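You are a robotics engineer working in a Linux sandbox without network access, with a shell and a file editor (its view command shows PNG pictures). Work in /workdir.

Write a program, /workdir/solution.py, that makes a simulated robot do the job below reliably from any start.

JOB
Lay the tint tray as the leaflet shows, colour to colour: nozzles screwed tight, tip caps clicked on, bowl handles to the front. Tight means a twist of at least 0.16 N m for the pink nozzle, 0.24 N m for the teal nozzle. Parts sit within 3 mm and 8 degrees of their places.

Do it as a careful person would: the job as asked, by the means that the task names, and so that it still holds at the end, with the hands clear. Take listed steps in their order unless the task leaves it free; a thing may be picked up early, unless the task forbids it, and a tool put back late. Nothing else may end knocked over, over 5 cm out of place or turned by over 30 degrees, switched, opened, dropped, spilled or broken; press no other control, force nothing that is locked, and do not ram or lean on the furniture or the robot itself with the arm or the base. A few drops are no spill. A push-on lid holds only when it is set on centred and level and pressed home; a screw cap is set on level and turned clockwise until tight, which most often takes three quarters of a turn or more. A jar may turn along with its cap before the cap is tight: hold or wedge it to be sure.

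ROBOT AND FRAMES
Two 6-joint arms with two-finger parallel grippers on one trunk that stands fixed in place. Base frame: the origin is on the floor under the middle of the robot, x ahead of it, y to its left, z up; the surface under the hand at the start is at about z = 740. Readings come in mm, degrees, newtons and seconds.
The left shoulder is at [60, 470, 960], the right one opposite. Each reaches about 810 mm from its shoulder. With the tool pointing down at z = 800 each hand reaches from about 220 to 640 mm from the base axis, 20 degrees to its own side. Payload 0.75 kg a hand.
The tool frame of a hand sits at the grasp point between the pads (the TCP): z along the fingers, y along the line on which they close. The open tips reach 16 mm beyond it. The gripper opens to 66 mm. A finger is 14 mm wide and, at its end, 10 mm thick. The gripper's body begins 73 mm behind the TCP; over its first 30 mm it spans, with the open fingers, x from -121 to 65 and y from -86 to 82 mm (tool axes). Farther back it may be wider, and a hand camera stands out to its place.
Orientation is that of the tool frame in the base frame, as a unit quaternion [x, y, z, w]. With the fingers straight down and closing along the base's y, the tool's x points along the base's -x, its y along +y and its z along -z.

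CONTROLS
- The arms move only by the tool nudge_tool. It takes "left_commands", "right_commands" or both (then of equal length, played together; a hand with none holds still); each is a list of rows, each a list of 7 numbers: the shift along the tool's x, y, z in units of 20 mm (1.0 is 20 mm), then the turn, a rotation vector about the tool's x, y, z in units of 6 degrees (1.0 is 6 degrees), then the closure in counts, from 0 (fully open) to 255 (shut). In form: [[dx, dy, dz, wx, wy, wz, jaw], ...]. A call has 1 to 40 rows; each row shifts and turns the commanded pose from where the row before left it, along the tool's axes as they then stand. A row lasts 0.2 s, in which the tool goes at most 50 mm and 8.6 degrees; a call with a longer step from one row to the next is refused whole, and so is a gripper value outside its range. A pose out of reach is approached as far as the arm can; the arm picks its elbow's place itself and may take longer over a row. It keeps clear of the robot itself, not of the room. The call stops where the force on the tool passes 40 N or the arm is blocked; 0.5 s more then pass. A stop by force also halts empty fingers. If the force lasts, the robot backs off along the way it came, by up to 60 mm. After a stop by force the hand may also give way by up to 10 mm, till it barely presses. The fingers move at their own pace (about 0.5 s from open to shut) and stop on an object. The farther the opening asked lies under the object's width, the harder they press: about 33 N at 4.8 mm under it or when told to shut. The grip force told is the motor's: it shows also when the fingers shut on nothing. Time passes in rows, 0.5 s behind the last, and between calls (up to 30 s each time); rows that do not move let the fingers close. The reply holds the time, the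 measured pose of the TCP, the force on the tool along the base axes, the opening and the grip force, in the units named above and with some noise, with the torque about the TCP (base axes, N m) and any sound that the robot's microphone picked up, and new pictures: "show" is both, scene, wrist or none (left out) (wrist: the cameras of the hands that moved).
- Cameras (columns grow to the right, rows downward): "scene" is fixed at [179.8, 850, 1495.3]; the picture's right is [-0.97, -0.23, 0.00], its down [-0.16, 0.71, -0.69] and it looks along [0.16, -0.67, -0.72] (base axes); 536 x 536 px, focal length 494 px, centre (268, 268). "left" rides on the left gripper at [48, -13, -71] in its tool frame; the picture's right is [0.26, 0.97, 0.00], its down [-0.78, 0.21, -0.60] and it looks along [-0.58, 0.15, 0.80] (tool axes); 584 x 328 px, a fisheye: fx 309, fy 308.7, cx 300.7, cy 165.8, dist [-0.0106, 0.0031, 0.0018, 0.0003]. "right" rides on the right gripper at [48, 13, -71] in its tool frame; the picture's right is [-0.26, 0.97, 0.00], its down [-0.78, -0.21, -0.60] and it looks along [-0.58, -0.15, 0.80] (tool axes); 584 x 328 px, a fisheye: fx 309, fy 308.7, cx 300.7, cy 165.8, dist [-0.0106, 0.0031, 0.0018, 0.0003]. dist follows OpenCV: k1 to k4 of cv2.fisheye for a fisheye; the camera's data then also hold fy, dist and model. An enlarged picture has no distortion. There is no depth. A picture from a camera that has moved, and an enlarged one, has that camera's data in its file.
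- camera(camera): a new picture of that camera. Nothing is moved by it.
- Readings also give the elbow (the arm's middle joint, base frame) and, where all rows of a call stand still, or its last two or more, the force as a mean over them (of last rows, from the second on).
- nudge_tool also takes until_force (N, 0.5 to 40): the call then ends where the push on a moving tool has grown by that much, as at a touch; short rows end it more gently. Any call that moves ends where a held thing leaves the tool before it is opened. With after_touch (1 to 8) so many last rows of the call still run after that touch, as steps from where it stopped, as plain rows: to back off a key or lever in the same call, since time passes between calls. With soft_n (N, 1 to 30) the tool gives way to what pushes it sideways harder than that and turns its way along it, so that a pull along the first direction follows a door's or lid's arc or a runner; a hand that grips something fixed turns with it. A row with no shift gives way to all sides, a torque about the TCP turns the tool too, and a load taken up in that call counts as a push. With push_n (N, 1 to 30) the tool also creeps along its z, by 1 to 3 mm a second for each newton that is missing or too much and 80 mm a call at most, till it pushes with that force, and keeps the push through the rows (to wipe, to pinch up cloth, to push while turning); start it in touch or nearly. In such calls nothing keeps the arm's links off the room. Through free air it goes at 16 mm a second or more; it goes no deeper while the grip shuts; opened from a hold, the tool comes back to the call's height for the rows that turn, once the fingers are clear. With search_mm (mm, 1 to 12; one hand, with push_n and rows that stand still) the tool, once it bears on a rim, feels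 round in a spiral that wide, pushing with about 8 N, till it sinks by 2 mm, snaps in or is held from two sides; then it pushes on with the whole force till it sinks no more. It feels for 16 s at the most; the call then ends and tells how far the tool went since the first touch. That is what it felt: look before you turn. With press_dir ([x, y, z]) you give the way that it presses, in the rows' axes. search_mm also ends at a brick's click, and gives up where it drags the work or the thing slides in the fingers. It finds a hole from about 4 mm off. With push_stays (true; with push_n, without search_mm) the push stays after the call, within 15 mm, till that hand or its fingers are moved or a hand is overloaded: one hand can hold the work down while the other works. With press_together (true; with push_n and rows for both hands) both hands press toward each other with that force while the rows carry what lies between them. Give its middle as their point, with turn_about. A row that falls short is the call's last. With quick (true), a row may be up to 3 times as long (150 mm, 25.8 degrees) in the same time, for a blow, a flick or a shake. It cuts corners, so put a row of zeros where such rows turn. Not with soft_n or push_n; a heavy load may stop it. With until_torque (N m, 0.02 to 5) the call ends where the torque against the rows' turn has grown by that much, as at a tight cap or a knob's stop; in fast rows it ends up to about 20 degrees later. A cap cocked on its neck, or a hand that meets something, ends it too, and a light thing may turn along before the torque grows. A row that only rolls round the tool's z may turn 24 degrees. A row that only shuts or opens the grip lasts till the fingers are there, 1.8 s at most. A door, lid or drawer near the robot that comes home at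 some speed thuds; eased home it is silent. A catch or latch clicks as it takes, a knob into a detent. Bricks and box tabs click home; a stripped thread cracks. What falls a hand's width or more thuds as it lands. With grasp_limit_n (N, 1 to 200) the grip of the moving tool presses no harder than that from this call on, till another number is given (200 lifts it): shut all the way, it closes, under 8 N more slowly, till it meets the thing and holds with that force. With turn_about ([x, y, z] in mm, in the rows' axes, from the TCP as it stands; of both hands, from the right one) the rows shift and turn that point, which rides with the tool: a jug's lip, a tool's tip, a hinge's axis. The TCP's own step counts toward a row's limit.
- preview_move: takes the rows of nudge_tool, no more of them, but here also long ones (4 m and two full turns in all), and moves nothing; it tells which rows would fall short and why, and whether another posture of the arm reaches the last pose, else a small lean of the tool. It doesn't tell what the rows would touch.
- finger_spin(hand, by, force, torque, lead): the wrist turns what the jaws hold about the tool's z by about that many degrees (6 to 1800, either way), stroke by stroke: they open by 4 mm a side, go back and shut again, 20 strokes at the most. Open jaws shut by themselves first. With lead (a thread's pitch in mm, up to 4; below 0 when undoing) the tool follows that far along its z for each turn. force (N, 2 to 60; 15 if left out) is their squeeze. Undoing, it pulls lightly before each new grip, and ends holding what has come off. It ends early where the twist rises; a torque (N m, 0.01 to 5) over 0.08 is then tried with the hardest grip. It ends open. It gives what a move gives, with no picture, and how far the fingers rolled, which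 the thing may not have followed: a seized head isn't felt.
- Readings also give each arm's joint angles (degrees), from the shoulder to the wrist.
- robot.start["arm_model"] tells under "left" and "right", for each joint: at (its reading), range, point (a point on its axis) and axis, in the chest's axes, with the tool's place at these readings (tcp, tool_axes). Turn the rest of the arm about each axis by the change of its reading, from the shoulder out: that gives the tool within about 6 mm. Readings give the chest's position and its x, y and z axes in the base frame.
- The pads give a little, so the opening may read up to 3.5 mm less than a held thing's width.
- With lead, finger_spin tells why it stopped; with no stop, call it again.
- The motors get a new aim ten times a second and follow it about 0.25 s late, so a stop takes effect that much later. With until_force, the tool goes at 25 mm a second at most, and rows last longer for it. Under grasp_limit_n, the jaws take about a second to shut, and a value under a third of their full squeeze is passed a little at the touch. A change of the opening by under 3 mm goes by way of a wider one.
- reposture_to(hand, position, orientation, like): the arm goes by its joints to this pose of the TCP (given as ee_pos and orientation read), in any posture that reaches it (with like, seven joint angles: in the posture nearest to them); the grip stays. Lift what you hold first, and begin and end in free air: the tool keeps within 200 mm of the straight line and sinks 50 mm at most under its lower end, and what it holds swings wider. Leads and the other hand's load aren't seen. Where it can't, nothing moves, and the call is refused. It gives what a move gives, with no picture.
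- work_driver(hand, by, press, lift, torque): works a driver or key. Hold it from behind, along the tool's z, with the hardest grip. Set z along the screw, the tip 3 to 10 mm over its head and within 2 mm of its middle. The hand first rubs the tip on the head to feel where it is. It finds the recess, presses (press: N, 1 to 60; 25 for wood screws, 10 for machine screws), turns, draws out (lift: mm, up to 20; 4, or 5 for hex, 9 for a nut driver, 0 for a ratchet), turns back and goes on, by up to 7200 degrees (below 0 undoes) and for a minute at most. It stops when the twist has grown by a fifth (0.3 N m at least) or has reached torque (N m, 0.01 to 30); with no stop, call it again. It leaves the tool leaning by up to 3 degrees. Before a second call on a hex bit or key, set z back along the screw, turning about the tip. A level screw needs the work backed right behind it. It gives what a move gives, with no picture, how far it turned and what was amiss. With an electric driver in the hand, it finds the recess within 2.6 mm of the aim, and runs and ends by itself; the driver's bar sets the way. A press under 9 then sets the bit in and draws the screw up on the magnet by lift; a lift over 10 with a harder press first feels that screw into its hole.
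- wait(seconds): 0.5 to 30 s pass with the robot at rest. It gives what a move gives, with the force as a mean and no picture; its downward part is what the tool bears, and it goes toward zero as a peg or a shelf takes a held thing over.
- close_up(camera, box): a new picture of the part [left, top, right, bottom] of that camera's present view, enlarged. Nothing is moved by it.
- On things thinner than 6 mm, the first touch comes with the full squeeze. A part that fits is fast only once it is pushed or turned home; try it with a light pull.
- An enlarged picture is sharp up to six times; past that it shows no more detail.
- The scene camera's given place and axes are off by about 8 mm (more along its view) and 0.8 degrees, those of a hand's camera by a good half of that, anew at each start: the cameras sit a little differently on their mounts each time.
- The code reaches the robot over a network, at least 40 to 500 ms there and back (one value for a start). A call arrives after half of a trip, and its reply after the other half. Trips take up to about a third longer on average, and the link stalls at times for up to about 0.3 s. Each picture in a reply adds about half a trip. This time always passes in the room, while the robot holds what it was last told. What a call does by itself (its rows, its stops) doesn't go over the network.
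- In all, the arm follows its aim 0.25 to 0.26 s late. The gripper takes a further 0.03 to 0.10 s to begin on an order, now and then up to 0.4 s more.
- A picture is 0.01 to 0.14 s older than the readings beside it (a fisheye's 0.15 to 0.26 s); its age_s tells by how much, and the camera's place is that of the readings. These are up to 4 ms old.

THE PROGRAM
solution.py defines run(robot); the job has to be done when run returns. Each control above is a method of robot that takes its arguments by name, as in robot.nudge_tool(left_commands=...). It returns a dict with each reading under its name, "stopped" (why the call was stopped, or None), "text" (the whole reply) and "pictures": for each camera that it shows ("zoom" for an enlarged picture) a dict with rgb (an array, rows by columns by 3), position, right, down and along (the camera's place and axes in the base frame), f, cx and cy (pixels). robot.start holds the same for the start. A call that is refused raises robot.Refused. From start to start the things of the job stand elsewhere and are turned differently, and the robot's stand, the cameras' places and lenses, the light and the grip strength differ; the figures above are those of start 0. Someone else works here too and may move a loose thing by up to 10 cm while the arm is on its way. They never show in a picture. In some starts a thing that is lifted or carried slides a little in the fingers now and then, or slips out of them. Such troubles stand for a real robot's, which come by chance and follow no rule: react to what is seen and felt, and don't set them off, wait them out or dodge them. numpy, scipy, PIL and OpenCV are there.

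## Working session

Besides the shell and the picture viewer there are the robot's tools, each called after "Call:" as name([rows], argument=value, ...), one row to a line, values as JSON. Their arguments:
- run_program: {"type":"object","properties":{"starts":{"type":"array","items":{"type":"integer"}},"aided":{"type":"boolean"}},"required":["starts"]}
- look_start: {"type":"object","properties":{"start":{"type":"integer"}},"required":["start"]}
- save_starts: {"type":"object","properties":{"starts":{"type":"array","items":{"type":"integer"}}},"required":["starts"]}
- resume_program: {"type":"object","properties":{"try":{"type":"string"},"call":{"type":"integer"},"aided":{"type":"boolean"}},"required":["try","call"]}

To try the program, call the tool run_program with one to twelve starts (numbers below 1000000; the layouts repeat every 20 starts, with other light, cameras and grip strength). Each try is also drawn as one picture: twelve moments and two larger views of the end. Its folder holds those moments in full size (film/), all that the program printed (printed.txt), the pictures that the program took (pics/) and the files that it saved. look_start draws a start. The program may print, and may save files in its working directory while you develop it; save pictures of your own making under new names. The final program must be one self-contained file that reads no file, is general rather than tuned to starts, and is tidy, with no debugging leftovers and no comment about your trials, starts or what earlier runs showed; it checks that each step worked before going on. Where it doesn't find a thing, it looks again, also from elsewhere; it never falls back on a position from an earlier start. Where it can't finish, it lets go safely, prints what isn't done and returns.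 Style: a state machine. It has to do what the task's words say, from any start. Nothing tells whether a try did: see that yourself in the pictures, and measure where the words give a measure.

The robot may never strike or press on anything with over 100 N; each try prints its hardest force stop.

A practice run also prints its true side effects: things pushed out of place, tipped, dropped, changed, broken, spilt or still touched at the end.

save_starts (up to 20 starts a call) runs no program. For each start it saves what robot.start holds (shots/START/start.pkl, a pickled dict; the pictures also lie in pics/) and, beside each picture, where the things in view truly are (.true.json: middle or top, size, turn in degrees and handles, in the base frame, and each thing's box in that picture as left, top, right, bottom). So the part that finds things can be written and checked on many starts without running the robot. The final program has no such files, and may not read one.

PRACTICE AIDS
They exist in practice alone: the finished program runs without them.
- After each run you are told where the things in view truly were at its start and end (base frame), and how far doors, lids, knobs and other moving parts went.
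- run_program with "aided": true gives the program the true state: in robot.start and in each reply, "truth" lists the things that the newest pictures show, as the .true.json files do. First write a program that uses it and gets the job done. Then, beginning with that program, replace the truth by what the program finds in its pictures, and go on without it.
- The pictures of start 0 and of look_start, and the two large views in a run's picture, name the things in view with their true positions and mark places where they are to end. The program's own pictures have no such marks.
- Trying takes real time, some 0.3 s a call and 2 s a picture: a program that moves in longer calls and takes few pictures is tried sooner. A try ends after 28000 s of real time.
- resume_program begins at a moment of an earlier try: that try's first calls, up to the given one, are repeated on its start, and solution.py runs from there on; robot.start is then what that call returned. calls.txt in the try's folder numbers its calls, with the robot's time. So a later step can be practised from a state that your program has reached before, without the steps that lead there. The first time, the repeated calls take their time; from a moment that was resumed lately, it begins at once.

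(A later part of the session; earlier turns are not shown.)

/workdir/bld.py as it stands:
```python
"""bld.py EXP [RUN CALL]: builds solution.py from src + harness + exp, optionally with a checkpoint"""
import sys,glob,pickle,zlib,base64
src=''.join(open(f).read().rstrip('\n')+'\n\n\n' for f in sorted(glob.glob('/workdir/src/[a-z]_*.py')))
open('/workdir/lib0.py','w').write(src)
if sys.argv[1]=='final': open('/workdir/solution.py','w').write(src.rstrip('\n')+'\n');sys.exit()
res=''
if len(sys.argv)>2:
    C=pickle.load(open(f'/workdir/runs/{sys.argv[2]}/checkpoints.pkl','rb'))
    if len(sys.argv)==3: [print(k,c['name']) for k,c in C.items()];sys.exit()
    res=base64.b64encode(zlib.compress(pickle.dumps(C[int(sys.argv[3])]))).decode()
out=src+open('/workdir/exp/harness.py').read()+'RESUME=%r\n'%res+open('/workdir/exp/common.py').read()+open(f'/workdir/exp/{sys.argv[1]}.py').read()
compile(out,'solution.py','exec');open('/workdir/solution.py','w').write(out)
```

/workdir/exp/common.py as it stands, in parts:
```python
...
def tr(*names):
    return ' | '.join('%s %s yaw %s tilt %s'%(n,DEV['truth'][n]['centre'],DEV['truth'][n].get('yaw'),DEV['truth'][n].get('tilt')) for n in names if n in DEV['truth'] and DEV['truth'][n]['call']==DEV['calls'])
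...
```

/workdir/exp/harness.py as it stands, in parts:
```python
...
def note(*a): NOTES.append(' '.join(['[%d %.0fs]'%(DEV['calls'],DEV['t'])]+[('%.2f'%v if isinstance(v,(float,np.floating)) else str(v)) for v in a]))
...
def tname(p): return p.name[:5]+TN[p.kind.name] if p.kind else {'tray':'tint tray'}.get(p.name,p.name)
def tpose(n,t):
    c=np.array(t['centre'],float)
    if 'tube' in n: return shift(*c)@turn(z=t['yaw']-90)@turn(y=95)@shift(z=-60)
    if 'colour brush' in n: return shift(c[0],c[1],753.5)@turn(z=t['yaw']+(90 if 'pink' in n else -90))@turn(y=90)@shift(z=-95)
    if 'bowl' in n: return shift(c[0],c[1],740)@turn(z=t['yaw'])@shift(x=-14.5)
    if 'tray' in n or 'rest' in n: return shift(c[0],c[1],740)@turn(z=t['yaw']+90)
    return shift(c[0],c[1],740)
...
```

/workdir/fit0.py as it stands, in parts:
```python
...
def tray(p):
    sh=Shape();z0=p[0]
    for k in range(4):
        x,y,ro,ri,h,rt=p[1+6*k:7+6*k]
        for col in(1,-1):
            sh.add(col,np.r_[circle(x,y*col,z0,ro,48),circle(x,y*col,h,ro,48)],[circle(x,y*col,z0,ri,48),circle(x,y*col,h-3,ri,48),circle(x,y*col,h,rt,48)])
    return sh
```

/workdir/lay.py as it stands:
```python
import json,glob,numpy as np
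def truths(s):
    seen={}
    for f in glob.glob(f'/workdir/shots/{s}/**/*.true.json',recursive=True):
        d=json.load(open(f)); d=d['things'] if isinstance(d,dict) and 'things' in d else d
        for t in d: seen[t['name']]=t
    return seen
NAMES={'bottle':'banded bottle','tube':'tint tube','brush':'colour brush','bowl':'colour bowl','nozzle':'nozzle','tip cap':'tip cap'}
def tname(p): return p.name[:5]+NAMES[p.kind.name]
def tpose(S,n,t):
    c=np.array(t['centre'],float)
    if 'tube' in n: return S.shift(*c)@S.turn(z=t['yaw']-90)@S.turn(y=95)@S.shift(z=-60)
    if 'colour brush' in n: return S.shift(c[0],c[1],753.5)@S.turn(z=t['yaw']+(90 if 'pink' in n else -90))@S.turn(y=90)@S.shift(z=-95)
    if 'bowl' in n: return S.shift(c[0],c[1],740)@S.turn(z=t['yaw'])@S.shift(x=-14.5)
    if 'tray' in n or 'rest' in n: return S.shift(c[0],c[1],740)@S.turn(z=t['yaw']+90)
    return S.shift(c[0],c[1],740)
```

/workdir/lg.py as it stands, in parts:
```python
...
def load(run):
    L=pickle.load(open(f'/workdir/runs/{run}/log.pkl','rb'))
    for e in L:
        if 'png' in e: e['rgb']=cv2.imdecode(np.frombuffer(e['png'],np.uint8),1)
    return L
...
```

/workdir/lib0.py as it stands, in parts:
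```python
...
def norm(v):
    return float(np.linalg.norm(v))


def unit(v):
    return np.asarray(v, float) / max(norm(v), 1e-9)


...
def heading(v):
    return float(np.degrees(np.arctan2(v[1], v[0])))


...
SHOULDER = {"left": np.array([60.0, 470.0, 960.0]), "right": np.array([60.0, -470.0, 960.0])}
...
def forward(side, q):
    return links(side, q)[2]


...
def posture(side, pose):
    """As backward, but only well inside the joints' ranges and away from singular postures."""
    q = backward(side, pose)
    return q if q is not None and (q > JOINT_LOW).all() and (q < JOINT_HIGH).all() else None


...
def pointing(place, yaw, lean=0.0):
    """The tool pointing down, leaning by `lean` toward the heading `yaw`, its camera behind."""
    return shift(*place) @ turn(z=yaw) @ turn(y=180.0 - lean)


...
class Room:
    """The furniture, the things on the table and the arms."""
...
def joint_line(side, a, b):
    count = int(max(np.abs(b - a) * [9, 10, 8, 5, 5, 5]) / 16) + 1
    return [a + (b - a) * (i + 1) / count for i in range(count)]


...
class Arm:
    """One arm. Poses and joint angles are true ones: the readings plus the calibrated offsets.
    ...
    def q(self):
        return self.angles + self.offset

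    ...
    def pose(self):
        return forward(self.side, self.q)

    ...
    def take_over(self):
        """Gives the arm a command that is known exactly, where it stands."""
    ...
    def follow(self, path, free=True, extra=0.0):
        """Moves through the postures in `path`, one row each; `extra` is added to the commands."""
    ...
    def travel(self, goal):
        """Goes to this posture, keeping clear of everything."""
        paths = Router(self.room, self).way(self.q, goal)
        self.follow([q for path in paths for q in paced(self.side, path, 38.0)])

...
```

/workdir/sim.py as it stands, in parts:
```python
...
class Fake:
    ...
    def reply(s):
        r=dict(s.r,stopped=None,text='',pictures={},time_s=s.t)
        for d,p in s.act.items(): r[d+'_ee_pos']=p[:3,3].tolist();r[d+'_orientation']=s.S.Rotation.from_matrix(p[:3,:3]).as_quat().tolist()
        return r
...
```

View /tmp/a.png

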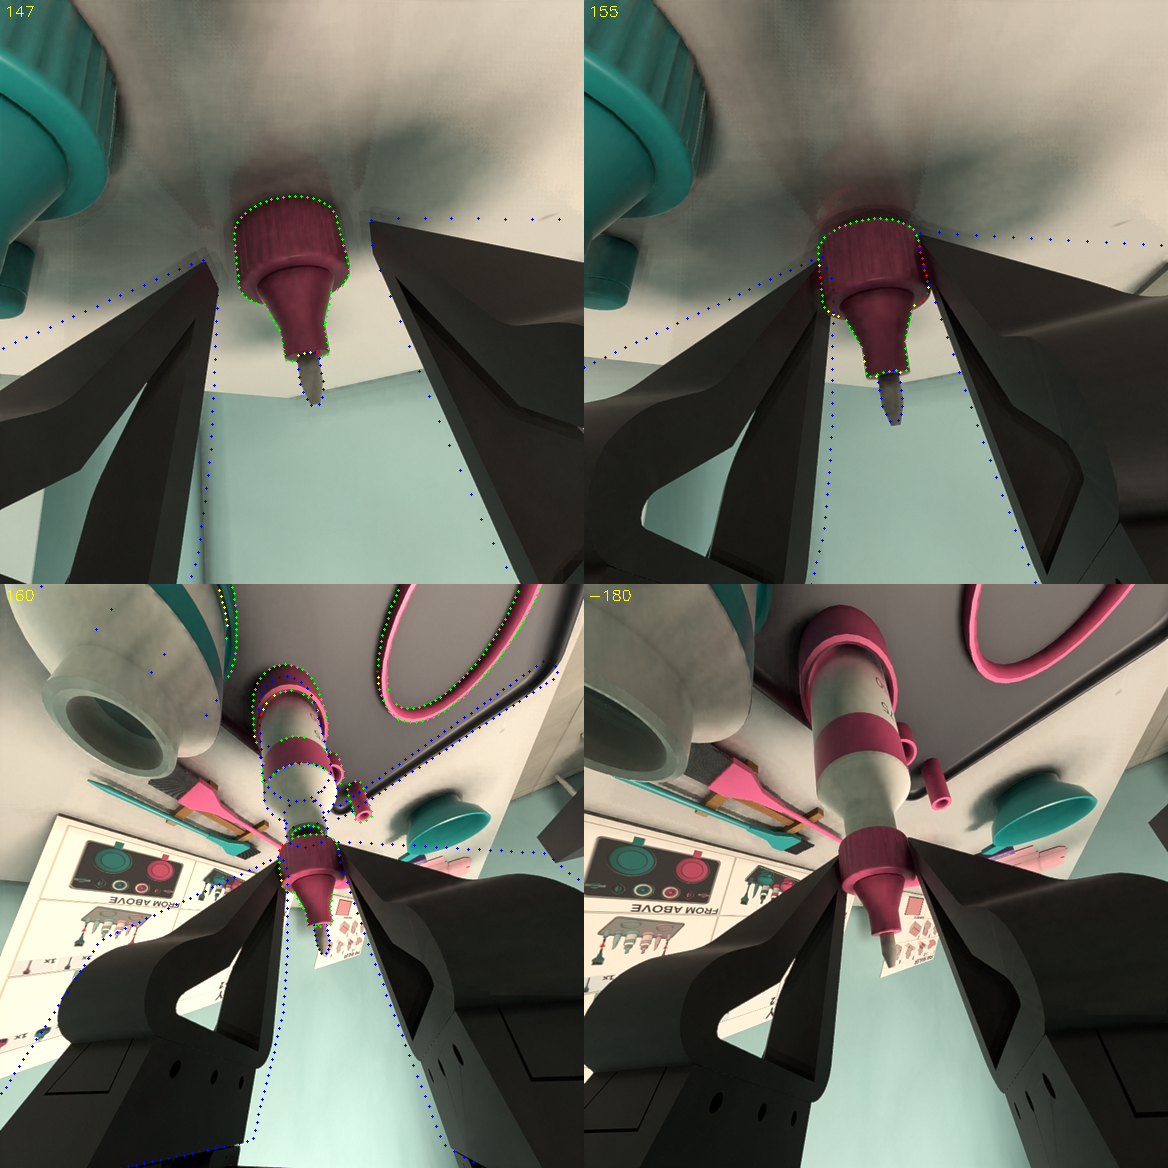

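```bash
cd /workdir && export OMP_NUM_THREADS=1 OPENBLAS_NUM_THREADS=1 && cat > /tmp/s1.py <<'E'
import sys;sys.path.insert(0,'/workdir')
from lg import *
from lay import *
import lib0 as S,glob,os
np.set_printoptions(precision=1,suppress=True,linewidth=170)
for run in sorted(os.listdir('/workdir/runs')):
    if not os.path.exists(f'/workdir/runs/{run}/log.pkl') or run<'009': continue
    try: L=load(run)
    except Exception: continue
    st=int(run.split('start')[1])%20;tr=truths(st)['tint tray']['centre'];c=np.array([180+50*np.round((tr[0]-322)/50),np.round((tr[1]-5)/50)*50-370])
    for e in L:
        if e.get('tag')=='call' and 'right_elbow' in e['reply']:
            el=np.array(e['reply']['right_elbow']);sh=S.SHOULDER['right'];u=S.unit((el-sh)[:2]);k=c+[68,-20]-sh[:2]
            lat=u[0]*-k[1]+u[1]*k[0];al=u@k;r=np.linalg.norm((el-sh)[:2]);d=np.hypot(lat,max(0,al-r))
            x=[l for l in e.get('extra',[]) if 'leant' in l]
            if d<62 or x: print(run,e['n'],'corner',c,'elbow',el,'lat %.0f along %.0f elbow r %.0f d %.0f'%(lat,al,r,d),np.array(e['reply']['right_joint angles']),x and x[0][-12:])
for st in range(20):
    T=truths(st);tr=T['tint tray']['centre'];c=np.array([180+50*np.round((tr[0]-322)/50),np.round((tr[1]-5)/50)*50-370]);k=c+[68,-20]-[60,-470]
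    print(st,tr[:2],c,'corner dir %.0f dist %.0f'%(S.heading(k),S.norm(k)),[(n[:6],*T[n]['centre'][:2],round(S.heading(np.array(T[n]['centre'])-[60,-470,0]))) for n in('pink banded bottle','teal banded bottle') if n in T])
E
python /tmp/s1.py | cut -c1-190; python - <<'E'
import cv2,numpy as np
ims=[cv2.imread(f'/workdir/shots/{s}/pics/000_scene.png') for s in(1,11)]
cv2.imwrite('/tmp/a.png',np.hstack(ims))
E
```

```text
011_start2 34 corner [ 230. -320.] elbow [ 262.3 -294.8 1110.4] lat 58 along 265 elbow r 268 d 58 [ 41.1  48.9   0.   64.2 -49.7  71.1 104.6] []
011_start2 36 corner [ 230. -320.] elbow [ 266.9 -297.1 1106.1] lat 53 along 266 elbow r 270 d 53 [ 40.3  50.    0.   64.2 -50.   69.8 105. ] []
011_start2 37 corner [ 230. -320.] elbow [ 266.9 -297.1 1106.1] lat 53 along 266 elbow r 270 d 53 [ 40.2  50.    0.   63.7 -50.2  69.7 104.6] []
011_start2 38 corner [ 230. -320.] elbow [ 270.8 -297.9 1102. ] lat 50 along 267 elbow r 272 d 50 [ 39.4  51.2   0.   63.7 -50.5  68.5 105. ] []
011_start2 39 corner [ 230. -320.] elbow [ 273.  -297.1 1093.5] lat 49 along 267 elbow r 274 d 49 [ 38.5  52.6   0.   62.8 -50.8  67.5 104.6] []
011_start2 41 corner [ 230. -320.] elbow [ 275.2 -299.9 1092.1] lat 46 along 267 elbow r 274 d 46 [ 38.3  53.2   0.   62.2 -51.   67.2 104.6] []
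011_start2 42 corner [ 230. -320.] elbow [ 276.  -298.8 1094.6] lat 46 along 267 elbow r 276 d 46 [ 38.1  53.2   0.   62.2 -51.   67.2 104.4] []
011_start2 43 corner [ 230. -320.] elbow [ 277.4 -302.4 1092.2] lat 42 along 268 elbow r 275 d 42 [ 37.9  53.5   0.   61.8 -50.9  67.2 104.1] []
011_start2 44 corner [ 230. -320.] elbow [ 279.  -299.8 1089.8] lat 43 along 268 elbow r 277 d 43 [ 37.9  53.6   0.   62.1 -51.2  66.9 104.8] g, up to 4 N
011_start2 45 corner [ 230. -320.] elbow [ 279.  -299.8 1089.8] lat 43 along 268 elbow r 277 d 43 [ 37.9  53.6   0.   62.1 -51.3  66.8 104.5] g, up to 4 N
011_start2 46 corner [ 230. -320.] elbow [ 279.  -299.8 1089.8] lat 43 along 268 elbow r 277 d 43 [ 38.   53.6   0.   62.  -50.6  67.7 103.6] []
011_start2 47 corner [ 230. -320.] elbow [ 278.7 -297.7 1092.9] lat 45 along 267 elbow r 278 d 45 [ 37.9  53.5   0.   61.9 -50.6  67.7 103.6] []
011_start2 48 corner [ 230. -320.] elbow [ 278.7 -297.7 1092.9] lat 45 along 267 elbow r 278 d 45 [ 37.9  53.4   0.   61.7 -50.7  67.9 103.4] []
011_start2 92 corner [ 230. -320.] elbow [ 264.9 -297.9 1099.8] lat 54 along 266 elbow r 268 d 54 [39.7 51.4  0.  46.4 -0.1 67.  -5.4] []
011_start2 94 corner [ 230. -320.] elbow [ 268.8 -293.5 1098. ] lat 54 along 266 elbow r 273 d 54 [39.8 52.3  0.  46.6 -0.2 65.5 -5.4] []
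011_start2 95 corner [ 230. -320.] elbow [ 273.1 -291.4 1091. ] lat 53 along 266 elbow r 278 d 53 [40.  53.4  0.  46.1 -0.2 64.7 -5.2] []
011_start2 96 corner [ 230. -320.] elbow [ 274.6 -294.1 1087.1] lat 50 along 266 elbow r 277 d 50 [39.8 53.6  0.  45.9 -0.1 64.7 -5.5] []
011_start2 97 corner [ 230. -320.] elbow [ 273.5 -292.3 1089. ] lat 52 along 266 elbow r 278 d 52 [39.9 53.8  0.  45.8  0.  65.  -5.5] []
011_start2 98 corner [ 230. -320.] elbow [ 274.2 -291.7 1083.1] lat 52 along 266 elbow r 279 d 52 [40.2 54.9  0.  45.5 -0.6 63.7 -5.1] []
011_start2 99 corner [ 230. -320.] elbow [ 276.  -289.1 1076.1] lat 53 along 266 elbow r 282 d 53 [40.2 56.4  0.  44.8 -0.4 63.2 -5.1] []
011_start2 101 corner [ 230. -320.] elbow [ 275.6 -286.3 1076.2] lat 55 along 265 elbow r 283 d 55 [40.2 57.   0.  44.3 -0.2 62.3 -5.1] []
011_start2 102 corner [ 230. -320.] elbow [ 275.3 -284.7 1073.9] lat 57 along 265 elbow r 284 d 57 [40.3 57.   0.  44.3 -0.3 62.9 -5. ] []
011_start2 103 corner [ 230. -320.] elbow [ 277.  -285.4 1066.8] lat 55 along 266 elbow r 285 d 55 [40.3 57.7  0.  43.8 -0.3 62.5 -5. ] []
011_start2 104 corner [ 230. -320.] elbow [ 279.2 -282.5 1069.4] lat 56 along 265 elbow r 288 d 56 [40.2 58.1  0.  43.1 -0.2 62.7 -5.2] []
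011_start2 105 corner [ 230. -320.] elbow [ 280.1 -282.7 1066.7] lat 55 along 266 elbow r 289 d 55 [40.3 58.4  0.  42.2 -0.2 63.3 -5.1] []
011_start2 106 corner [ 230. -320.] elbow [ 279.4 -285.1 1066.3] lat 54 along 266 elbow r 287 d 54 [40.3 58.5  0.  41.8 -0.2 64.1 -5.1] []
011_start2 107 corner [ 230. -320.] elbow [ 277.5 -284.  1063. ] lat 56 along 265 elbow r 286 d 56 [40.3 58.9  0.  40.9 -0.2 64.8 -5.1] []
011_start2 108 corner [ 230. -320.] elbow [ 279.2 -286.4 1061.4] lat 53 along 266 elbow r 286 d 53 [40.3 59.   0.  41.3 -0.1 64.4 -5.1] []
011_start2 109 corner [ 230. -320.] elbow [ 279.2 -286.4 1061.4] lat 53 along 266 elbow r 286 d 53 [40.3 59.   0.  40.9  0.1 64.7 -5.2] []
011_start2 110 corner [ 230. -320.] elbow [ 277.  -284.9 1069.2] lat 56 along 265 elbow r 285 d 56 [40.2 58.   0.  41.1 -0.1 65.6 -5.2] []
011_start2 111 corner [ 230. -320.] elbow [ 277.7 -286.2 1068.6] lat 54 along 266 elbow r 285 d 54 [40.1 58.   0.  41.3  0.5 65.1 -5.5] []
011_start2 112 corner [ 230. -320.] elbow [ 280.5 -283.7 1066.5] lat 54 along 266 elbow r 289 d 54 [40.2 58.   0.  41.3  0.1 65.2 -5.4] []
011_start2 113 corner [ 230. -320.] elbow [ 278.2 -286.1 1072.7] lat 54 along 266 elbow r 285 d 54 [40.2 57.3  0.  40.7  0.2 66.5 -5.4] []
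011_start2 114 corner [ 230. -320.] elbow [ 278.2 -286.1 1072.7] lat 54 along 266 elbow r 285 d 54 [40.2 57.3  0.  39.9  0.  66.9 -4.9] []
011_start2 115 corner [ 230. -320.] elbow [ 278.3 -287.6 1073.2] lat 53 along 266 elbow r 284 d 53 [40.2 57.1  0.  39.1  0.  68.7 -5.1] []
011_start2 116 corner [ 230. -320.] elbow [ 278.3 -287.6 1073.2] lat 53 along 266 elbow r 284 d 53 [40.3 57.1  0.  39.1  0.  68.3 -5.1] []
011_start2 117 corner [ 230. -320.] elbow [ 278.3 -287.6 1073.2] lat 53 along 266 elbow r 284 d 53 [40.2 57.   0.  39.1  0.3 68.3 -5.1] []
011_start2 167 corner [ 230. -320.] elbow [ 254.8 -296.4 1122. ] lat 61 along 264 elbow r 261 d 61 [ 41.7  47.1   0.   74.6 -34.1  38.3  64.2] []
011_start2 168 corner [ 230. -320.] elbow [ 252.9 -299.7 1115.8] lat 60 along 264 elbow r 257 d 60 [ 41.7  47.7   0.   73.8 -34.   38.4  64.3] []
011_start2 169 corner [ 230. -320.] elbow [ 261.6 -295.  1107.4] lat 58 along 265 elbow r 267 d 58 [ 41.3  49.7   0.   72.1 -33.9  38.1  64.1] []
011_start2 170 corner [ 230. -320.] elbow [ 266.6 -291.  1097.5] lat 58 along 265 elbow r 273 d 58 [ 40.9  52.    0.   70.3 -33.9  37.5  64. ] []
011_start2 171 corner [ 230. -320.] elbow [ 267.7 -290.1 1095. ] lat 58 along 265 elbow r 275 d 58 [ 40.9  52.4   0.   69.3 -33.2  38.5  63. ] []
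011_start2 173 corner [ 230. -320.] elbow [ 270.9 -290.1 1091.6] lat 56 along 265 elbow r 277 d 56 [ 40.8  53.    0.   68.7 -33.4  38.1  63.1] []
011_start2 174 corner [ 230. -320.] elbow [ 267.8 -289.8 1091.9] lat 58 along 265 elbow r 275 d 58 [ 40.9  53.    0.   68.3 -33.1  38.8  63.1] []
011_start2 175 corner [ 230. -320.] elbow [ 267.2 -287.7 1092.6] lat 60 along 265 elbow r 276 d 60 [ 40.8  53.    0.   68.5 -33.4  38.6  62.8] []
011_start2 176 corner [ 230. -320.] elbow [ 271.9 -291.6 1086.2] lat 54 along 266 elbow r 277 d 54 [ 40.7  53.9   0.   67.8 -33.1  38.6  62.6] []
011_start2 177 corner [ 230. -320.] elbow [ 271.5 -290.3 1091.2] lat 55 along 266 elbow r 278 d 55 [ 40.6  53.9   0.   67.7 -32.7  38.6  62.2] []
011_start2 178 corner [ 230. -320.] elbow [ 268.8 -291.7 1092.9] lat 56 along 265 elbow r 275 d 56 [ 40.7  52.8   0.   67.7 -32.5  39.5  62. ] []
011_start2 179 corner [ 230. -320.] elbow [ 268.  -291.5 1092. ] lat 56 along 265 elbow r 274 d 56 [ 40.4  52.7   0.   67.7 -32.   39.7  61.4] []
011_start2 180 corner [ 230. -320.] elbow [ 269.6 -294.  1096.8] lat 53 along 266 elbow r 274 d 53 [ 40.7  51.9   0.   67.6 -31.1  40.9  60.5] []
011_start2 181 corner [ 230. -320.] elbow [ 267.4 -288.8 1097.1] lat 59 along 265 elbow r 275 d 59 [ 40.5  51.7   0.   67.6 -31.2  40.9  60.4] []
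011_start2 182 corner [ 230. -320.] elbow [ 266.2 -293.8 1102.5] lat 56 along 265 elbow r 271 d 56 [ 40.7  50.9   0.   67.6 -31.   41.7  60.2] []
011_start2 183 corner [ 230. -320.] elbow [ 265.5 -293.1 1102.9] lat 57 along 265 elbow r 271 d 57 [ 40.4  50.4   0.   67.6 -30.5  41.5  59.9] []
011_start2 184 corner [ 230. -320.] elbow [ 262.4 -294.1 1105.6] lat 58 along 265 elbow r 268 d 58 [ 40.7  50.4   0.   67.6 -30.8  41.5  59.5] []
011_start3 34 corner [ 230. -320.] elbow [ 275.4 -282.1 1069.5] lat 58 along 265 elbow r 286 d 58 [ 40.9  58.    0.   47.4 -44.6  88.4 110.1] []
011_start3 36 corner [ 230. -320.] elbow [ 278.6 -285.  1064.2] lat 55 along 266 elbow r 286 d 55 [ 40.2  58.6   0.   48.  -44.8  86.8 110.8] []
011_start3 37 corner [ 230. -320.] elbow [ 281.  -287.2 1063.8] lat 52 along 266 elbow r 287 d 52 [ 40.1  58.7   0.   47.6 -44.9  86.9 110.5] []
011_start3 38 corner [ 230. -320.] elbow [ 282.9 -286.3 1058.9] lat 51 along 266 elbow r 289 d 51 [ 39.4  59.4   0.   47.5 -45.4  85.5 110.5] []
011_start3 39 corner [ 230. -320.] elbow [ 287.7 -290.3 1056.6] lat 45 along 267 elbow r 290 d 45 [ 38.6  60.5   0.   47.3 -45.8  84.4 110.7] []
011_start3 41 corner [ 230. -320.] elbow [ 288.8 -288.3 1055.1] lat 46 along 267 elbow r 292 d 46 [ 38.4  60.9   0.   47.2 -46.   83.7 110.7] g, up to 6 N
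011_start3 42 corner [ 230. -320.] elbow [ 288.8 -288.3 1055.1] lat 46 along 267 elbow r 292 d 46 [ 38.4  60.9   0.   47.1 -46.   83.7 110.7] g, up to 6 N
011_start3 43 corner [ 230. -320.] elbow [ 291.3 -287.6 1051.6] lat 45 along 267 elbow r 295 d 45 [ 38.4  61.5   0.   45.8 -46.   84.6 110.4] , up to 11 N
011_start3 44 corner [ 230. -320.] elbow [ 291.3 -287.6 1051.6] lat 45 along 267 elbow r 295 d 45 [ 38.4  61.5   0.   46.2 -45.8  84.7 110.4] g, up to 9 N
011_start3 45 corner [ 230. -320.] elbow [ 291.3 -287.6 1051.6] lat 45 along 267 elbow r 295 d 45 [ 38.4  61.5   0.   46.2 -45.9  84.4 110.4] g, up to 5 N
011_start3 46 corner [ 230. -320.] elbow [ 291.3 -287.6 1051.6] lat 45 along 267 elbow r 295 d 45 [ 38.4  61.5   0.   46.3 -45.9  84.4 110.4] g, up to 7 N
011_start3 47 corner [ 230. -320.] elbow [ 291.3 -287.6 1051.6] lat 45 along 267 elbow r 295 d 45 [ 38.4  61.5   0.   46.4 -45.9  84.4 110.3] g, up to 8 N
011_start3 48 corner [ 230. -320.] elbow [ 291.3 -287.6 1051.6] lat 45 along 267 elbow r 295 d 45 [ 38.4  61.5   0.   46.3 -46.   84.5 110.6] g, up to 8 N
011_start3 49 corner [ 230. -320.] elbow [ 291.3 -287.6 1051.6] lat 45 along 267 elbow r 295 d 45 [ 38.4  61.5   0.   46.  -45.7  84.6 110.4] , up to 10 N
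011_start3 50 corner [ 230. -320.] elbow [ 291.3 -287.6 1051.6] lat 45 along 267 elbow r 295 d 45 [ 38.4  61.5   0.   46.  -46.   84.9 110.3] g, up to 9 N
011_start3 51 corner [ 230. -320.] elbow [ 291.3 -287.6 1051.6] lat 45 along 267 elbow r 295 d 45 [ 38.4  61.5   0.   46.5 -46.   84.5 110.2] , up to 12 N
011_start3 52 corner [ 230. -320.] elbow [ 291.3 -287.6 1051.6] lat 45 along 267 elbow r 295 d 45 [ 38.4  61.5   0.   46.3 -45.9  84.7 110.4] , up to 12 N
011_start3 53 corner [ 230. -320.] elbow [ 290.  -287.3 1049.9] lat 46 along 267 elbow r 294 d 46 [ 38.5  61.5   0.   45.9 -45.4  85.7 109.5] , up to 10 N
011_start3 54 corner [ 230. -320.] elbow [ 290.  -287.3 1049.9] lat 46 along 267 elbow r 294 d 46 [ 38.5  61.5   0.   45.9 -45.8  85.7 109.5] []
011_start3 55 corner [ 230. -320.] elbow [ 290.  -287.3 1049.9] lat 46 along 267 elbow r 294 d 46 [ 38.4  61.4   0.   45.9 -45.8  85.7 109.4] []
011_start3 97 corner [ 230. -320.] elbow [ 253.9 -328.6 1151. ] lat 35 along 269 elbow r 240 d 46 [35.9 40.3  0.  72.7 -6.  38.4 11.3] []
011_start3 99 corner [ 230. -320.] elbow [ 254.4 -325.4 1144.8] lat 38 along 269 elbow r 242 d 46 [35.9 41.5  0.  71.8 -6.4 37.5 11.7] []
011_start3 100 corner [ 230. -320.] elbow [ 259.7 -327.  1144. ] lat 33 along 269 elbow r 246 d 40 [35.9 41.8  0.  71.7 -6.4 37.4 11.6] []
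011_start3 101 corner [ 230. -320.] elbow [ 262.4 -324.6 1137.7] lat 33 along 269 elbow r 249 d 39 [36.  43.8  0.  70.1 -6.7 36.9 12. ] []
011_start3 102 corner [ 230. -320.] elbow [ 268.3 -318.9 1126.4] lat 35 along 269 elbow r 257 d 36 [36.2 45.6  0.  68.3 -6.8 36.9 12.3] []
011_start3 103 corner [ 230. -320.] elbow [ 270.9 -314.5 1120.5] lat 37 along 269 elbow r 262 d 37 [36.3 47.5  0.  66.6 -7.  36.7 12.5] []
011_start3 104 corner [ 230. -320.] elbow [ 269.5 -312.9 1118.4] lat 39 along 268 elbow r 262 d 39 [36.3 47.9  0.  65.5 -6.6 37.4 12.1] []
011_start3 106 corner [ 230. -320.] elbow [ 271.1 -310.2 1111.7] lat 40 along 268 elbow r 265 d 40 [36.3 48.7  0.  64.7 -6.5 37.3 12.1] []
011_start3 107 corner [ 230. -320.] elbow [ 274.5 -313.1 1112.5] lat 36 along 269 elbow r 266 d 36 [36.3 49.3  0.  64.2 -6.9 37.4 12.2] []
011_start3 108 corner [ 230. -320.] elbow [ 276.7 -310.4 1109. ] lat 36 along 269 elbow r 269 d 36 [36.3 49.7  0.  63.3 -6.8 38.1 12.2] []
011_start3 109 corner [ 230. -320.] elbow [ 276.7 -310.4 1109. ] lat 36 along 269 elbow r 269 d 36 [36.3 49.7  0.  63.3 -6.5 38.1 12.1] []
011_start3 110 corner [ 230. -320.] elbow [ 276.7 -310.4 1109. ] lat 36 along 269 elbow r 269 d 36 [36.3 49.7  0.  63.  -6.5 38.7 12.1] []
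011_start3 111 corner [ 230. -320.] elbow [ 276.7 -310.4 1109. ] lat 36 along 269 elbow r 269 d 36 [36.3 49.7  0.  63.  -6.5 38.6 11.6] []
011_start3 112 corner [ 230. -320.] elbow [ 274.5 -312.4 1107.9] lat 36 along 269 elbow r 266 d 36 [36.3 49.7  0.  62.9 -6.2 39.  11.7] []
011_start3 113 corner [ 230. -320.] elbow [ 276.1 -313.  1110.8] lat 35 along 269 elbow r 267 d 35 [36.3 49.7  0.  62.9 -6.3 39.  11.8] []
011_start3 114 corner [ 230. -320.] elbow [ 275.3 -312.1 1106.9] lat 36 along 269 elbow r 267 d 36 [36.3 49.7  0.  63.1 -6.4 38.5 11.9] []
011_start3 115 corner [ 230. -320.] elbow [ 276.6 -311.2 1108.7] lat 36 along 269 elbow r 269 d 36 [36.3 49.7  0.  63.2 -6.6 38.5 12. ] []
011_start3 116 corner [ 230. -320.] elbow [ 276.6 -311.2 1108.7] lat 36 along 269 elbow r 269 d 36 [36.3 49.7  0.  63.2 -6.4 38.2 11.8] []
011_start3 117 corner [ 230. -320.] elbow [ 274.8 -313.3 1112.6] lat 35 along 269 elbow r 266 d 35 [36.3 49.   0.  62.2 -5.9 39.9 11.4] []
011_start3 118 corner [ 230. -320.] elbow [ 272.2 -313.8 1116.7] lat 36 along 269 elbow r 263 d 37 [36.3 47.9  0.  62.1 -5.9 41.1 11.3] []
011_start3 119 corner [ 230. -320.] elbow [ 268.3 -315.5 1122.7] lat 37 along 269 elbow r 259 d 39 [36.3 47.   0.  62.  -5.9 42.2 11.3] []
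014_start2 41 corner [ 230. -320.] elbow [ 263.4 -290.3 1099.9] lat 60 along 264 elbow r 271 d 60 [ 41.2  51.    0.   81.2 -85.2  59.5 126. ] []
014_start2 42 corner [ 230. -320.] elbow [ 265.2 -290.6 1102.3] lat 59 along 265 elbow r 273 d 59 [ 41.2  51.1   0.   81.  -85.3  59.5 126. ] []
014_start2 43 corner [ 230. -320.] elbow [ 261.1 -290.  1102. ] lat 62 along 264 elbow r 270 d 62 [ 41.5  51.1   0.   80.3 -85.1  60.6 125.9] []
014_start2 44 corner [ 230. -320.] elbow [ 266.  -289.3 1102.4] lat 59 along 265 elbow r 274 d 59 [ 41.3  51.1   0.   81.  -85.4  60.6 126.2] []
014_start2 45 corner [ 230. -320.] elbow [ 263.4 -291.6 1106.8] lat 59 along 265 elbow r 271 d 59 [ 41.3  50.2   0.   81.2 -85.3  60.2 125.9] []
014_start2 46 corner [ 230. -320.] elbow [ 257.9 -297.  1110.3] lat 59 along 265 elbow r 263 d 59 [ 41.3  48.8   0.   81.5 -85.2  60.2 124.3] []
014_start2 47 corner [ 230. -320.] elbow [ 257.5 -297.5 1119.7] lat 59 along 265 elbow r 262 d 59 [ 41.3  47.2   0.   82.4 -84.7  60.4 124.1] []
014_start3 40 corner [ 230. -320.] elbow [ 255.6 -295.  1122.9] lat 62 along 264 elbow r 262 d 62 [ 41.9  47.5   0.   84.3 -77.8  59.4 -54.3] []
014_start3 41 corner [ 230. -320.] elbow [ 257.4 -293.3 1114.3] lat 62 along 264 elbow r 265 d 62 [ 41.9  48.6   0.   83.2 -78.1  59.6 -54.3] []
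014_start3 43 corner [ 230. -320.] elbow [ 258.8 -294.5 1114.7] lat 60 along 264 elbow r 265 d 60 [ 41.4  48.8   0.   83.1 -78.2  58.7 -54.5] []
014_start3 44 corner [ 230. -320.] elbow [ 258.4 -297.  1107.8] lat 58 along 265 elbow r 263 d 58 [ 41.   49.3   0.   82.6 -78.3  58.6 -54.9] []
014_start3 45 corner [ 230. -320.] elbow [ 258.4 -297.  1107.8] lat 58 along 265 elbow r 263 d 58 [ 41.1  49.4   0.   82.6 -78.3  58.4 -54.9] []
014_start3 46 corner [ 230. -320.] elbow [ 261.1 -296.6 1110.9] lat 57 along 265 elbow r 266 d 57 [ 40.9  49.4   0.   82.5 -78.3  58.5 -54.9] []
014_start3 47 corner [ 230. -320.] elbow [ 263.9 -294.4 1113.6] lat 57 along 265 elbow r 269 d 57 [ 41.   49.4   0.   82.3 -78.2  58.9 -55.3] []
014_start3 48 corner [ 230. -320.] elbow [ 263.9 -294.4 1113.6] lat 57 along 265 elbow r 269 d 57 [ 41.2  49.3   0.   82.3 -78.1  58.4 -54.8] []
014_start3 49 corner [ 230. -320.] elbow [ 263.9 -294.4 1113.6] lat 57 along 265 elbow r 269 d 57 [ 41.2  49.3   0.   82.3 -77.3  58.9 -55.2] []
014_start3 50 corner [ 230. -320.] elbow [ 263.9 -294.4 1113.6] lat 57 along 265 elbow r 269 d 57 [ 41.   49.3   0.   82.4 -78.1  58.6 -55. ] []
014_start3 51 corner [ 230. -320.] elbow [ 259.6 -296.4 1109.9] lat 58 along 265 elbow r 265 d 58 [ 40.9  49.3   0.   82.2 -78.1  58.6 -55. ] []
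014_start3 52 corner [ 230. -320.] elbow [ 256.7 -298.2 1115.2] lat 59 along 265 elbow r 261 d 59 [ 40.9  48.3   0.   82.2 -77.7  58.9 -55.9] []
014_start3 53 corner [ 230. -320.] elbow [ 257.4 -298.6 1121.7] lat 58 along 265 elbow r 261 d 58 [ 41.2  47.3   0.   81.8 -76.3  60.2 -58.1] []
014_start3 54 corner [ 230. -320.] elbow [ 251.8 -302.3 1126.4] lat 59 along 265 elbow r 255 d 60 [ 41.2  45.9   0.   81.8 -75.3  60.4 -59.6] []
014_start3 156 corner [ 230. -320.] elbow [ 281.1 -276.1 1048.7] lat 59 along 265 elbow r 294 d 59 [ 41.7  61.8   0.   51.4 -33.5  69.5 101.7] []
014_start3 159 corner [ 230. -320.] elbow [ 280.  -276.7 1049. ] lat 59 along 265 elbow r 293 d 59 [ 41.8  61.9   0.   50.7 -33.6  71.3 101.2] []
014_start3 160 corner [ 230. -320.] elbow [ 278.3 -279.4 1055.4] lat 59 along 265 elbow r 290 d 59 [ 41.6  60.9   0.   50.1 -33.1  71.8 100.6] []
014_start3 161 corner [ 230. -320.] elbow [ 276.1 -278.4 1052.3] lat 61 along 264 elbow r 289 d 61 [ 41.6  60.7   0.   50.1 -33.   72.3 100.2] []
014_start3 162 corner [ 230. -320.] elbow [ 278.1 -278.6 1057.4] lat 59 along 265 elbow r 290 d 59 [ 41.6  60.3   0.   50.1 -32.6  73.3  99.8] []
014_start3 163 corner [ 230. -320.] elbow [ 275.5 -279.2 1060.6] lat 60 along 264 elbow r 288 d 60 [ 41.7  59.3   0.   49.7 -32.6  74.   99.3] []
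0 [331.0, 198.0] [ 180. -170.] corner dir 56 dist 337 [('pink b', 527.0, -76.0, 40), ('teal b', 557.0, 1.0, 43)]
1 [411.0, 117.0] [ 280. -270.] corner dir 32 dist 340 [('pink b', 676.0, -8.0, 37), ('teal b', 662.0, -155.0, 28)]
2 [353.0, 56.0] [ 230. -320.] corner dir 29 dist 271 [('pink b', 594.0, -240.0, 23), ('teal b', 543.0, -64.0, 40)]
3 [378.0, 47.0] [ 230. -320.] corner dir 29 dist 271 [('pink b', 581.0, -242.0, 24), ('teal b', 582.0, -103.0, 35)]
4 [325.0, 210.0] [ 180. -170.] corner dir 56 dist 337 [('pink b', 582.0, -71.0, 37), ('teal b', 631.0, 69.0, 43)]
5 [375.0, 60.0] [ 230. -320.] corner dir 29 dist 271 [('pink b', 555.0, -80.0, 38), ('teal b', 662.0, -177.0, 26)]
6 [364.0, 52.0] [ 230. -320.] corner dir 29 dist 271 [('pink b', 579.0, -139.0, 33), ('teal b', 661.0, -148.0, 28)]
7 [472.0, 57.0] [ 330. -320.] corner dir 21 dist 362 [('pink b', 666.0, -72.0, 33), ('teal b', 655.0, -227.0, 22)]
8 [303.0, 209.0] [ 180. -170.] corner dir 56 dist 337 [('pink b', 478.0, 56.0, 52), ('teal b', 591.0, 10.0, 42)]
9 [334.0, 194.0] [ 180. -170.] corner dir 56 dist 337 [('pink b', 490.0, 22.0, 49), ('teal b', 376.0, -142.0, 46)]
10 [330.0, 193.0] [ 180. -170.] corner dir 56 dist 337 [('pink b', 635.0, -83.0, 34), ('teal b', 611.0, 127.0, 47)]
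11 [377.0, 160.0] [ 230. -220.] corner dir 44 dist 331 [('pink b', 682.0, -93.0, 31), ('teal b', 528.0, -9.0, 45)]
12 [399.0, 110.0] [ 280. -270.] corner dir 32 dist 340 [('pink b', 641.0, -111.0, 32), ('teal b', 670.0, -206.0, 23)]
13 [410.0, 57.0] [ 280. -320.] corner dir 24 dist 316 [('pink b', 618.0, -56.0, 37), ('teal b', 664.0, -256.0, 20)]
14 [420.0, 47.0] [ 280. -320.] corner dir 24 dist 316 [('pink b', 613.0, -236.0, 23), ('teal b', 611.0, -146.0, 30)]
15 [331.0, 149.0] [ 180. -220.] corner dir 51 dist 297 [('pink b', 605.0, -92.0, 35), ('teal b', 635.0, 75.0, 43)]
16 [356.0, 47.0] [ 230. -320.] corner dir 29 dist 271 [('pink b', 560.0, -96.0, 37), ('teal b', 671.0, -163.0, 27)]
17 [374.0, 156.0] [ 230. -220.] corner dir 44 dist 331 [('pink b', 560.0, -10.0, 43), ('teal b', 543.0, -167.0, 32)]
18 [375.0, 145.0] [ 230. -220.] corner dir 44 dist 331 [('pink b', 680.0, -144.0, 28), ('teal b', 533.0, -9.0, 44)]
19 [313.0, 207.0] [ 180. -170.] corner dir 56 dist 337 [('pink b', 510.0, 65.0, 50), ('teal b', 598.0, 68.0, 45)]
```

View /tmp/a.png

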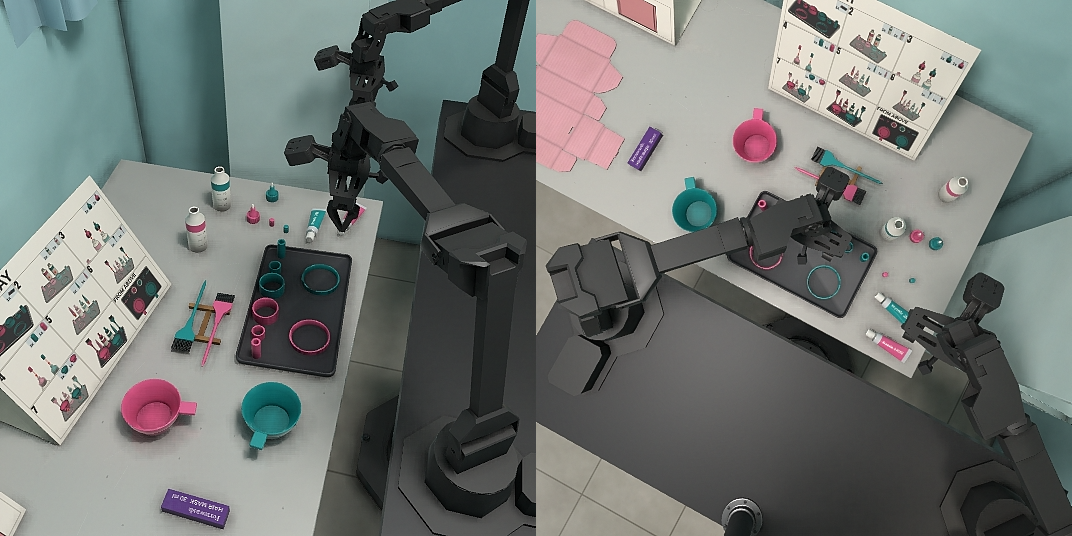

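```bash
cd /workdir && cat > exp/x2.py <<'E'
def work(robot,c):
    room=Room();room.arms=[Arm(robot,s,room) for s in('left','right')];L,R=room.arms
    T=DEV['truth'];room.tray.pose=tpose('tray',T['tint tray']);tr_=room.tray.pose[:2,3]
    room.corner=np.array([180+50*np.round((tr_[0]-322)/50),np.round((tr_[1]-5)/50)*50-370])
    for p in room.parts+[room.rest]:
        if tname(p) in T: p.pose=tpose(tname(p),T[tname(p)])
    for a in room.arms: a.take_over()
    L.travel(posture('left',pointing([200,640,1080],0)))
    k=room.corner+[85,-37]-[60,-470];w0=heading(k)+14
    sg=1 if forward('right',[0,30,60,90,45,0])[1,2]>0 else -1
    def Q(w,s,f): return np.array([w,s,f-s,100*sg,50,0.])
    R.travel(Q(w0,10,100))
    for s,f in((10,100),(25,100),(35,100),(42,100),(48,100),(54,100),(60,100),(66,100),(66,90),(54,85),(42,112),(25,120)):
        R.follow(joint_line('right',R.q,Q(w0,s,f)));w=w0
        while w>w0-24:
            w-=2;R.follow([Q(w+1,s,f),Q(w,s,f)],free=False)
            if R.q[0]-w>1.3: break
        note('PROBE',room.corner,'s',R.q[1],'f',R.q[1]+R.q[2],'waist',R.q[0],'aim',w,[l for l in R.reply['text'].split('\n') if 'leant' in l])
        R.follow(joint_line('right',R.q,Q(w0,s,f)),free=False)
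E
python bld.py x2 && export OMP_NUM_THREADS=1 OPENBLAS_NUM_THREADS=1 && python sim.py 11; grep -c PROBE /tmp/notes.txt
```

```text
12
```

Call:
run_program(starts=[11,3], aided=true)

```text
start 11: the program ran to its end; ended at 187 s after 100 calls; force stops 0; side effects: none; picture: runs/015_start11/film.png
truly, at the start (base frame, mm): tint tray middle [377.0, 160.0, 766.0], turned -90.0 degrees; pink colour bowl middle [580.0, 395.0, 766.0], turned 22.0 degrees; pink banded bottle middle [682.0, -93.0, 797.0], turned 85.0 degrees; pink tint tube middle [277.0, -128.0, 750.0], turned -4.0 degrees; pink colour brush middle [567.0, 184.0, 753.0], turned -177.0 degrees; teal colour bowl middle [358.0, 447.0, 766.0], turned 38.0 degrees; teal banded bottle middle [528.0, -9.0, 797.0], turned -106.0 degrees; teal tint tube middle [361.0, -107.0, 750.0], turned -10.0 degrees; teal colour brush middle [623.0, 157.0, 753.0], turned -177.0 degrees; pink nozzle middle [549.0, -72.0, 765.0], turned 160.0 degrees; pink tip cap middle [427.0, -46.0, 749.0], turned 172.0 degrees; teal nozzle middle [554.0, -124.0, 765.0], turned -88.0 degrees; teal tip cap middle [445.0, -113.0, 749.0], turned -91.0 degrees; brush rest middle [595.0, 171.0, 745.0], turned -87.0 degrees; tint tray leaflet middle [815.0, 229.0, 873.0], turned -90.0 degrees
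truly, at the end (base frame, mm): tint tray middle [377.0, 160.0, 766.0], turned -90.0 degrees; pink colour bowl middle [580.0, 395.0, 766.0], turned 22.0 degrees; pink banded bottle middle [682.0, -93.0, 797.0], turned 85.0 degrees; pink tint tube middle [277.0, -128.0, 750.0], turned -4.0 degrees; pink colour brush middle [567.0, 184.0, 753.0], turned -177.0 degrees; teal colour bowl middle [358.0, 447.0, 766.0], turned 38.0 degrees; teal banded bottle middle [528.0, -9.0, 797.0], turned -106.0 degrees; teal tint tube middle [361.0, -107.0, 750.0], turned -10.0 degrees; teal colour brush middle [623.0, 157.0, 753.0], turned -177.0 degrees; pink nozzle middle [549.0, -72.0, 765.0], turned 160.0 degrees; pink tip cap middle [427.0, -46.0, 749.0], turned 172.0 degrees; teal nozzle middle [554.0, -124.0, 765.0], turned -88.0 degrees; teal tip cap middle [445.0, -113.0, 749.0], turned -91.0 degrees; pink mailer right front ear middle [305.0, 812.0, 741.0], turned to -0.0 degrees (shut 90.0, open 0.0); pink mailer right inner wall middle [385.0, 734.0, 741.0], turned to -0.0 degrees (shut 90.0, open 0.0); purple mask carton middle [430.0, 640.0, 749.0], turned -2.0 degrees
truly, parts that move: pink mailer right front ear turns from 90 (shut) to 0 (open) degrees: -0 at the start, -0 to -0 on the way, -0 at the end; pink mailer right inner wall turns from 90 (shut) to 0 (open) degrees: -0 at the start, -0 to -0 on the way, -0 at the end

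start 3: the program ran to its end; ended at 121 s after 68 calls; force stops 0; side effects: none; picture: runs/015_start3/film.png
truly, at the start (base frame, mm): tint tray middle [378.0, 47.0, 766.0], turned -88.0 degrees; pink colour bowl middle [576.0, 238.0, 766.0], turned 3.0 degrees; pink banded bottle middle [581.0, -242.0, 797.0], turned -70.0 degrees; pink tint tube middle [283.0, -224.0, 750.0], turned -10.0 degrees; pink colour brush middle [546.0, 63.0, 753.0], turned -177.0 degrees; teal colour bowl middle [383.0, 354.0, 766.0], turned -99.0 degrees; teal banded bottle middle [582.0, -103.0, 797.0], turned -85.0 degrees; teal tint tube middle [363.0, -214.0, 750.0], turned -4.0 degrees; teal colour brush middle [601.0, 35.0, 753.0], turned -177.0 degrees; pink nozzle middle [553.0, -168.0, 765.0], turned -67.0 degrees; pink tip cap middle [433.0, -150.0, 749.0], turned 141.0 degrees; teal nozzle middle [487.0, -195.0, 765.0], turned -63.0 degrees; teal tip cap middle [422.0, -272.0, 749.0], turned -75.0 degrees; brush rest middle [574.0, 49.0, 745.0], turned -88.0 degrees
truly, at the end (base frame, mm): tint tray middle [378.0, 47.0, 766.0], turned -88.0 degrees; pink colour bowl middle [576.0, 238.0, 766.0], turned 3.0 degrees; pink banded bottle middle [581.0, -242.0, 797.0], turned -70.0 degrees; pink tint tube middle [283.0, -224.0, 750.0], turned -10.0 degrees; pink colour brush middle [546.0, 63.0, 753.0], turned -177.0 degrees; teal colour bowl middle [383.0, 354.0, 766.0], turned -99.0 degrees; teal banded bottle middle [582.0, -103.0, 797.0], turned -85.0 degrees; teal tint tube middle [363.0, -214.0, 750.0], turned -4.0 degrees; teal colour brush middle [601.0, 35.0, 753.0], turned -177.0 degrees; pink nozzle middle [553.0, -168.0,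 765.0], turned -67.0 degrees; pink tip cap middle [433.0, -150.0, 749.0], turned 141.0 degrees; teal nozzle middle [487.0, -195.0, 765.0], turned -63.0 degrees; teal tip cap middle [422.0, -272.0, 749.0], turned -75.0 degrees; brush rest middle [574.0, 49.0, 745.0], turned -88.0 degrees; pink mailer right front ear middle [304.0, 713.0, 741.0], turned to -0.0 degrees (shut 90.0, open 0.0); pink mailer right inner wall middle [385.0, 634.0, 741.0], turned to -0.0 degrees (shut 90.0, open 0.0)
truly, parts that move: pink mailer right front ear turns from 90 (shut) to 0 (open) degrees: -0 at the start, -0 to -0 on the way, -0 at the end; pink mailer right inner wall turns from 90 (shut) to 0 (open) degrees: -0 at the start, -0 to -0 on the way, -0 at the end; pink mailer right wall top turns from 90 (shut) to 0 (open) degrees: -0 at the start, -0 to -0 on the way, -0 at the end
```

```bash
cd /workdir && grep -h PROBE runs/015_start11/notes.txt runs/015_start3/notes.txt | sed 's/leant on something//' | cut -c1-140
```

```text
[11 23s] PROBE [ 230. -220.] s 10.09 f 100.04 waist 44.66 aim 41.87 ['the right forearm , up to 23 N']
[19 38s] PROBE [ 230. -220.] s 25.07 f 100.10 waist 43.59 aim 41.87 ['the right forearm , up to 15 N']
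[28 54s] PROBE [ 230. -220.] s 35.06 f 99.88 waist 42.57 aim 39.87 ['the right forearm , up to 24 N']
[37 70s] PROBE [ 230. -220.] s 42.02 f 100.49 waist 42.61 aim 39.87 ['the right forearm , up to 23 N']
[46 86s] PROBE [ 230. -220.] s 47.97 f 99.84 waist 42.25 aim 39.87 ['the right forearm , up to 20 N']
[54 100s] PROBE [ 230. -220.] s 54.32 f 100.17 waist 44.61 aim 41.87 ['the right forearm , up to 24 N']
[61 112s] PROBE [ 230. -220.] s 60.31 f 100.30 waist 46.43 aim 43.87 ['the right forearm , up to 22 N']
[67 123s] PROBE [ 230. -220.] s 66.71 f 100.35 waist 47.99 aim 45.87 ['the right forearm , up to 18 N']
[73 134s] PROBE [ 230. -220.] s 66.61 f 89.97 waist 47.94 aim 45.87 ['the right forearm , up to 19 N']
[81 148s] PROBE [ 230. -220.] s 54.01 f 84.47 waist 44.53 aim 41.87 ['the right forearm , up to 27 N']
[90 167s] PROBE [ 230. -220.] s 41.99 f 112.25 waist 42.59 aim 39.87 ['the right forearm , up to 22 N']
[99 184s] PROBE [ 230. -220.] s 24.75 f 119.74 waist 42.96 aim 39.87 ['the right forearm , up to 27 N']
[11 22s] PROBE [ 230. -320.] s 10.01 f 100.20 waist 28.16 aim 25.90 ['the right forearm , up to 20 N']
[19 36s] PROBE [ 230. -320.] s 25.05 f 99.88 waist 27.73 aim 25.90 ['the right forearm , up to 20 N']
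[27 50s] PROBE [ 230. -320.] s 35.20 f 100.14 waist 28.71 aim 25.90 ['the right forearm , up to 27 N']
[32 58s] PROBE [ 230. -320.] s 42.23 f 100.71 waist 33.36 aim 31.90 ['the right forearm , up to 15 N']
[36 65s] PROBE [ 230. -320.] s 48.19 f 100.08 waist 35.56 aim 33.90 ['the right forearm , up to 17 N']
[40 71s] PROBE [ 230. -320.] s 54.17 f 100.58 waist 37.01 aim 33.90 ['the right upper arm , up to 30 N']
[43 76s] PROBE [ 230. -320.] s 60.28 f 101.02 waist 38.26 aim 35.90 ['the right upper arm , up to 26 N']
[46 80s] PROBE [ 230. -320.] s 66.14 f 99.18 waist 38.29 aim 35.90 ['the right upper arm , up to 24 N']
[49 85s] PROBE [ 230. -320.] s 67.36 f 91.53 waist 38.34 aim 35.90 ['the right upper arm , up to 26 N']
[53 92s] PROBE [ 230. -320.] s 54.03 f 86.20 waist 36.56 aim 33.90 ['the right upper arm , up to 26 N']
[59 104s] PROBE [ 230. -320.] s 42.11 f 111.98 waist 32.93 aim 29.90 ['the right forearm , up to 29 N']
[67 119s] PROBE [ 230. -320.] s 25.02 f 120.08 waist 27.79 aim 25.90 ['the right forearm , up to 18 N']
```

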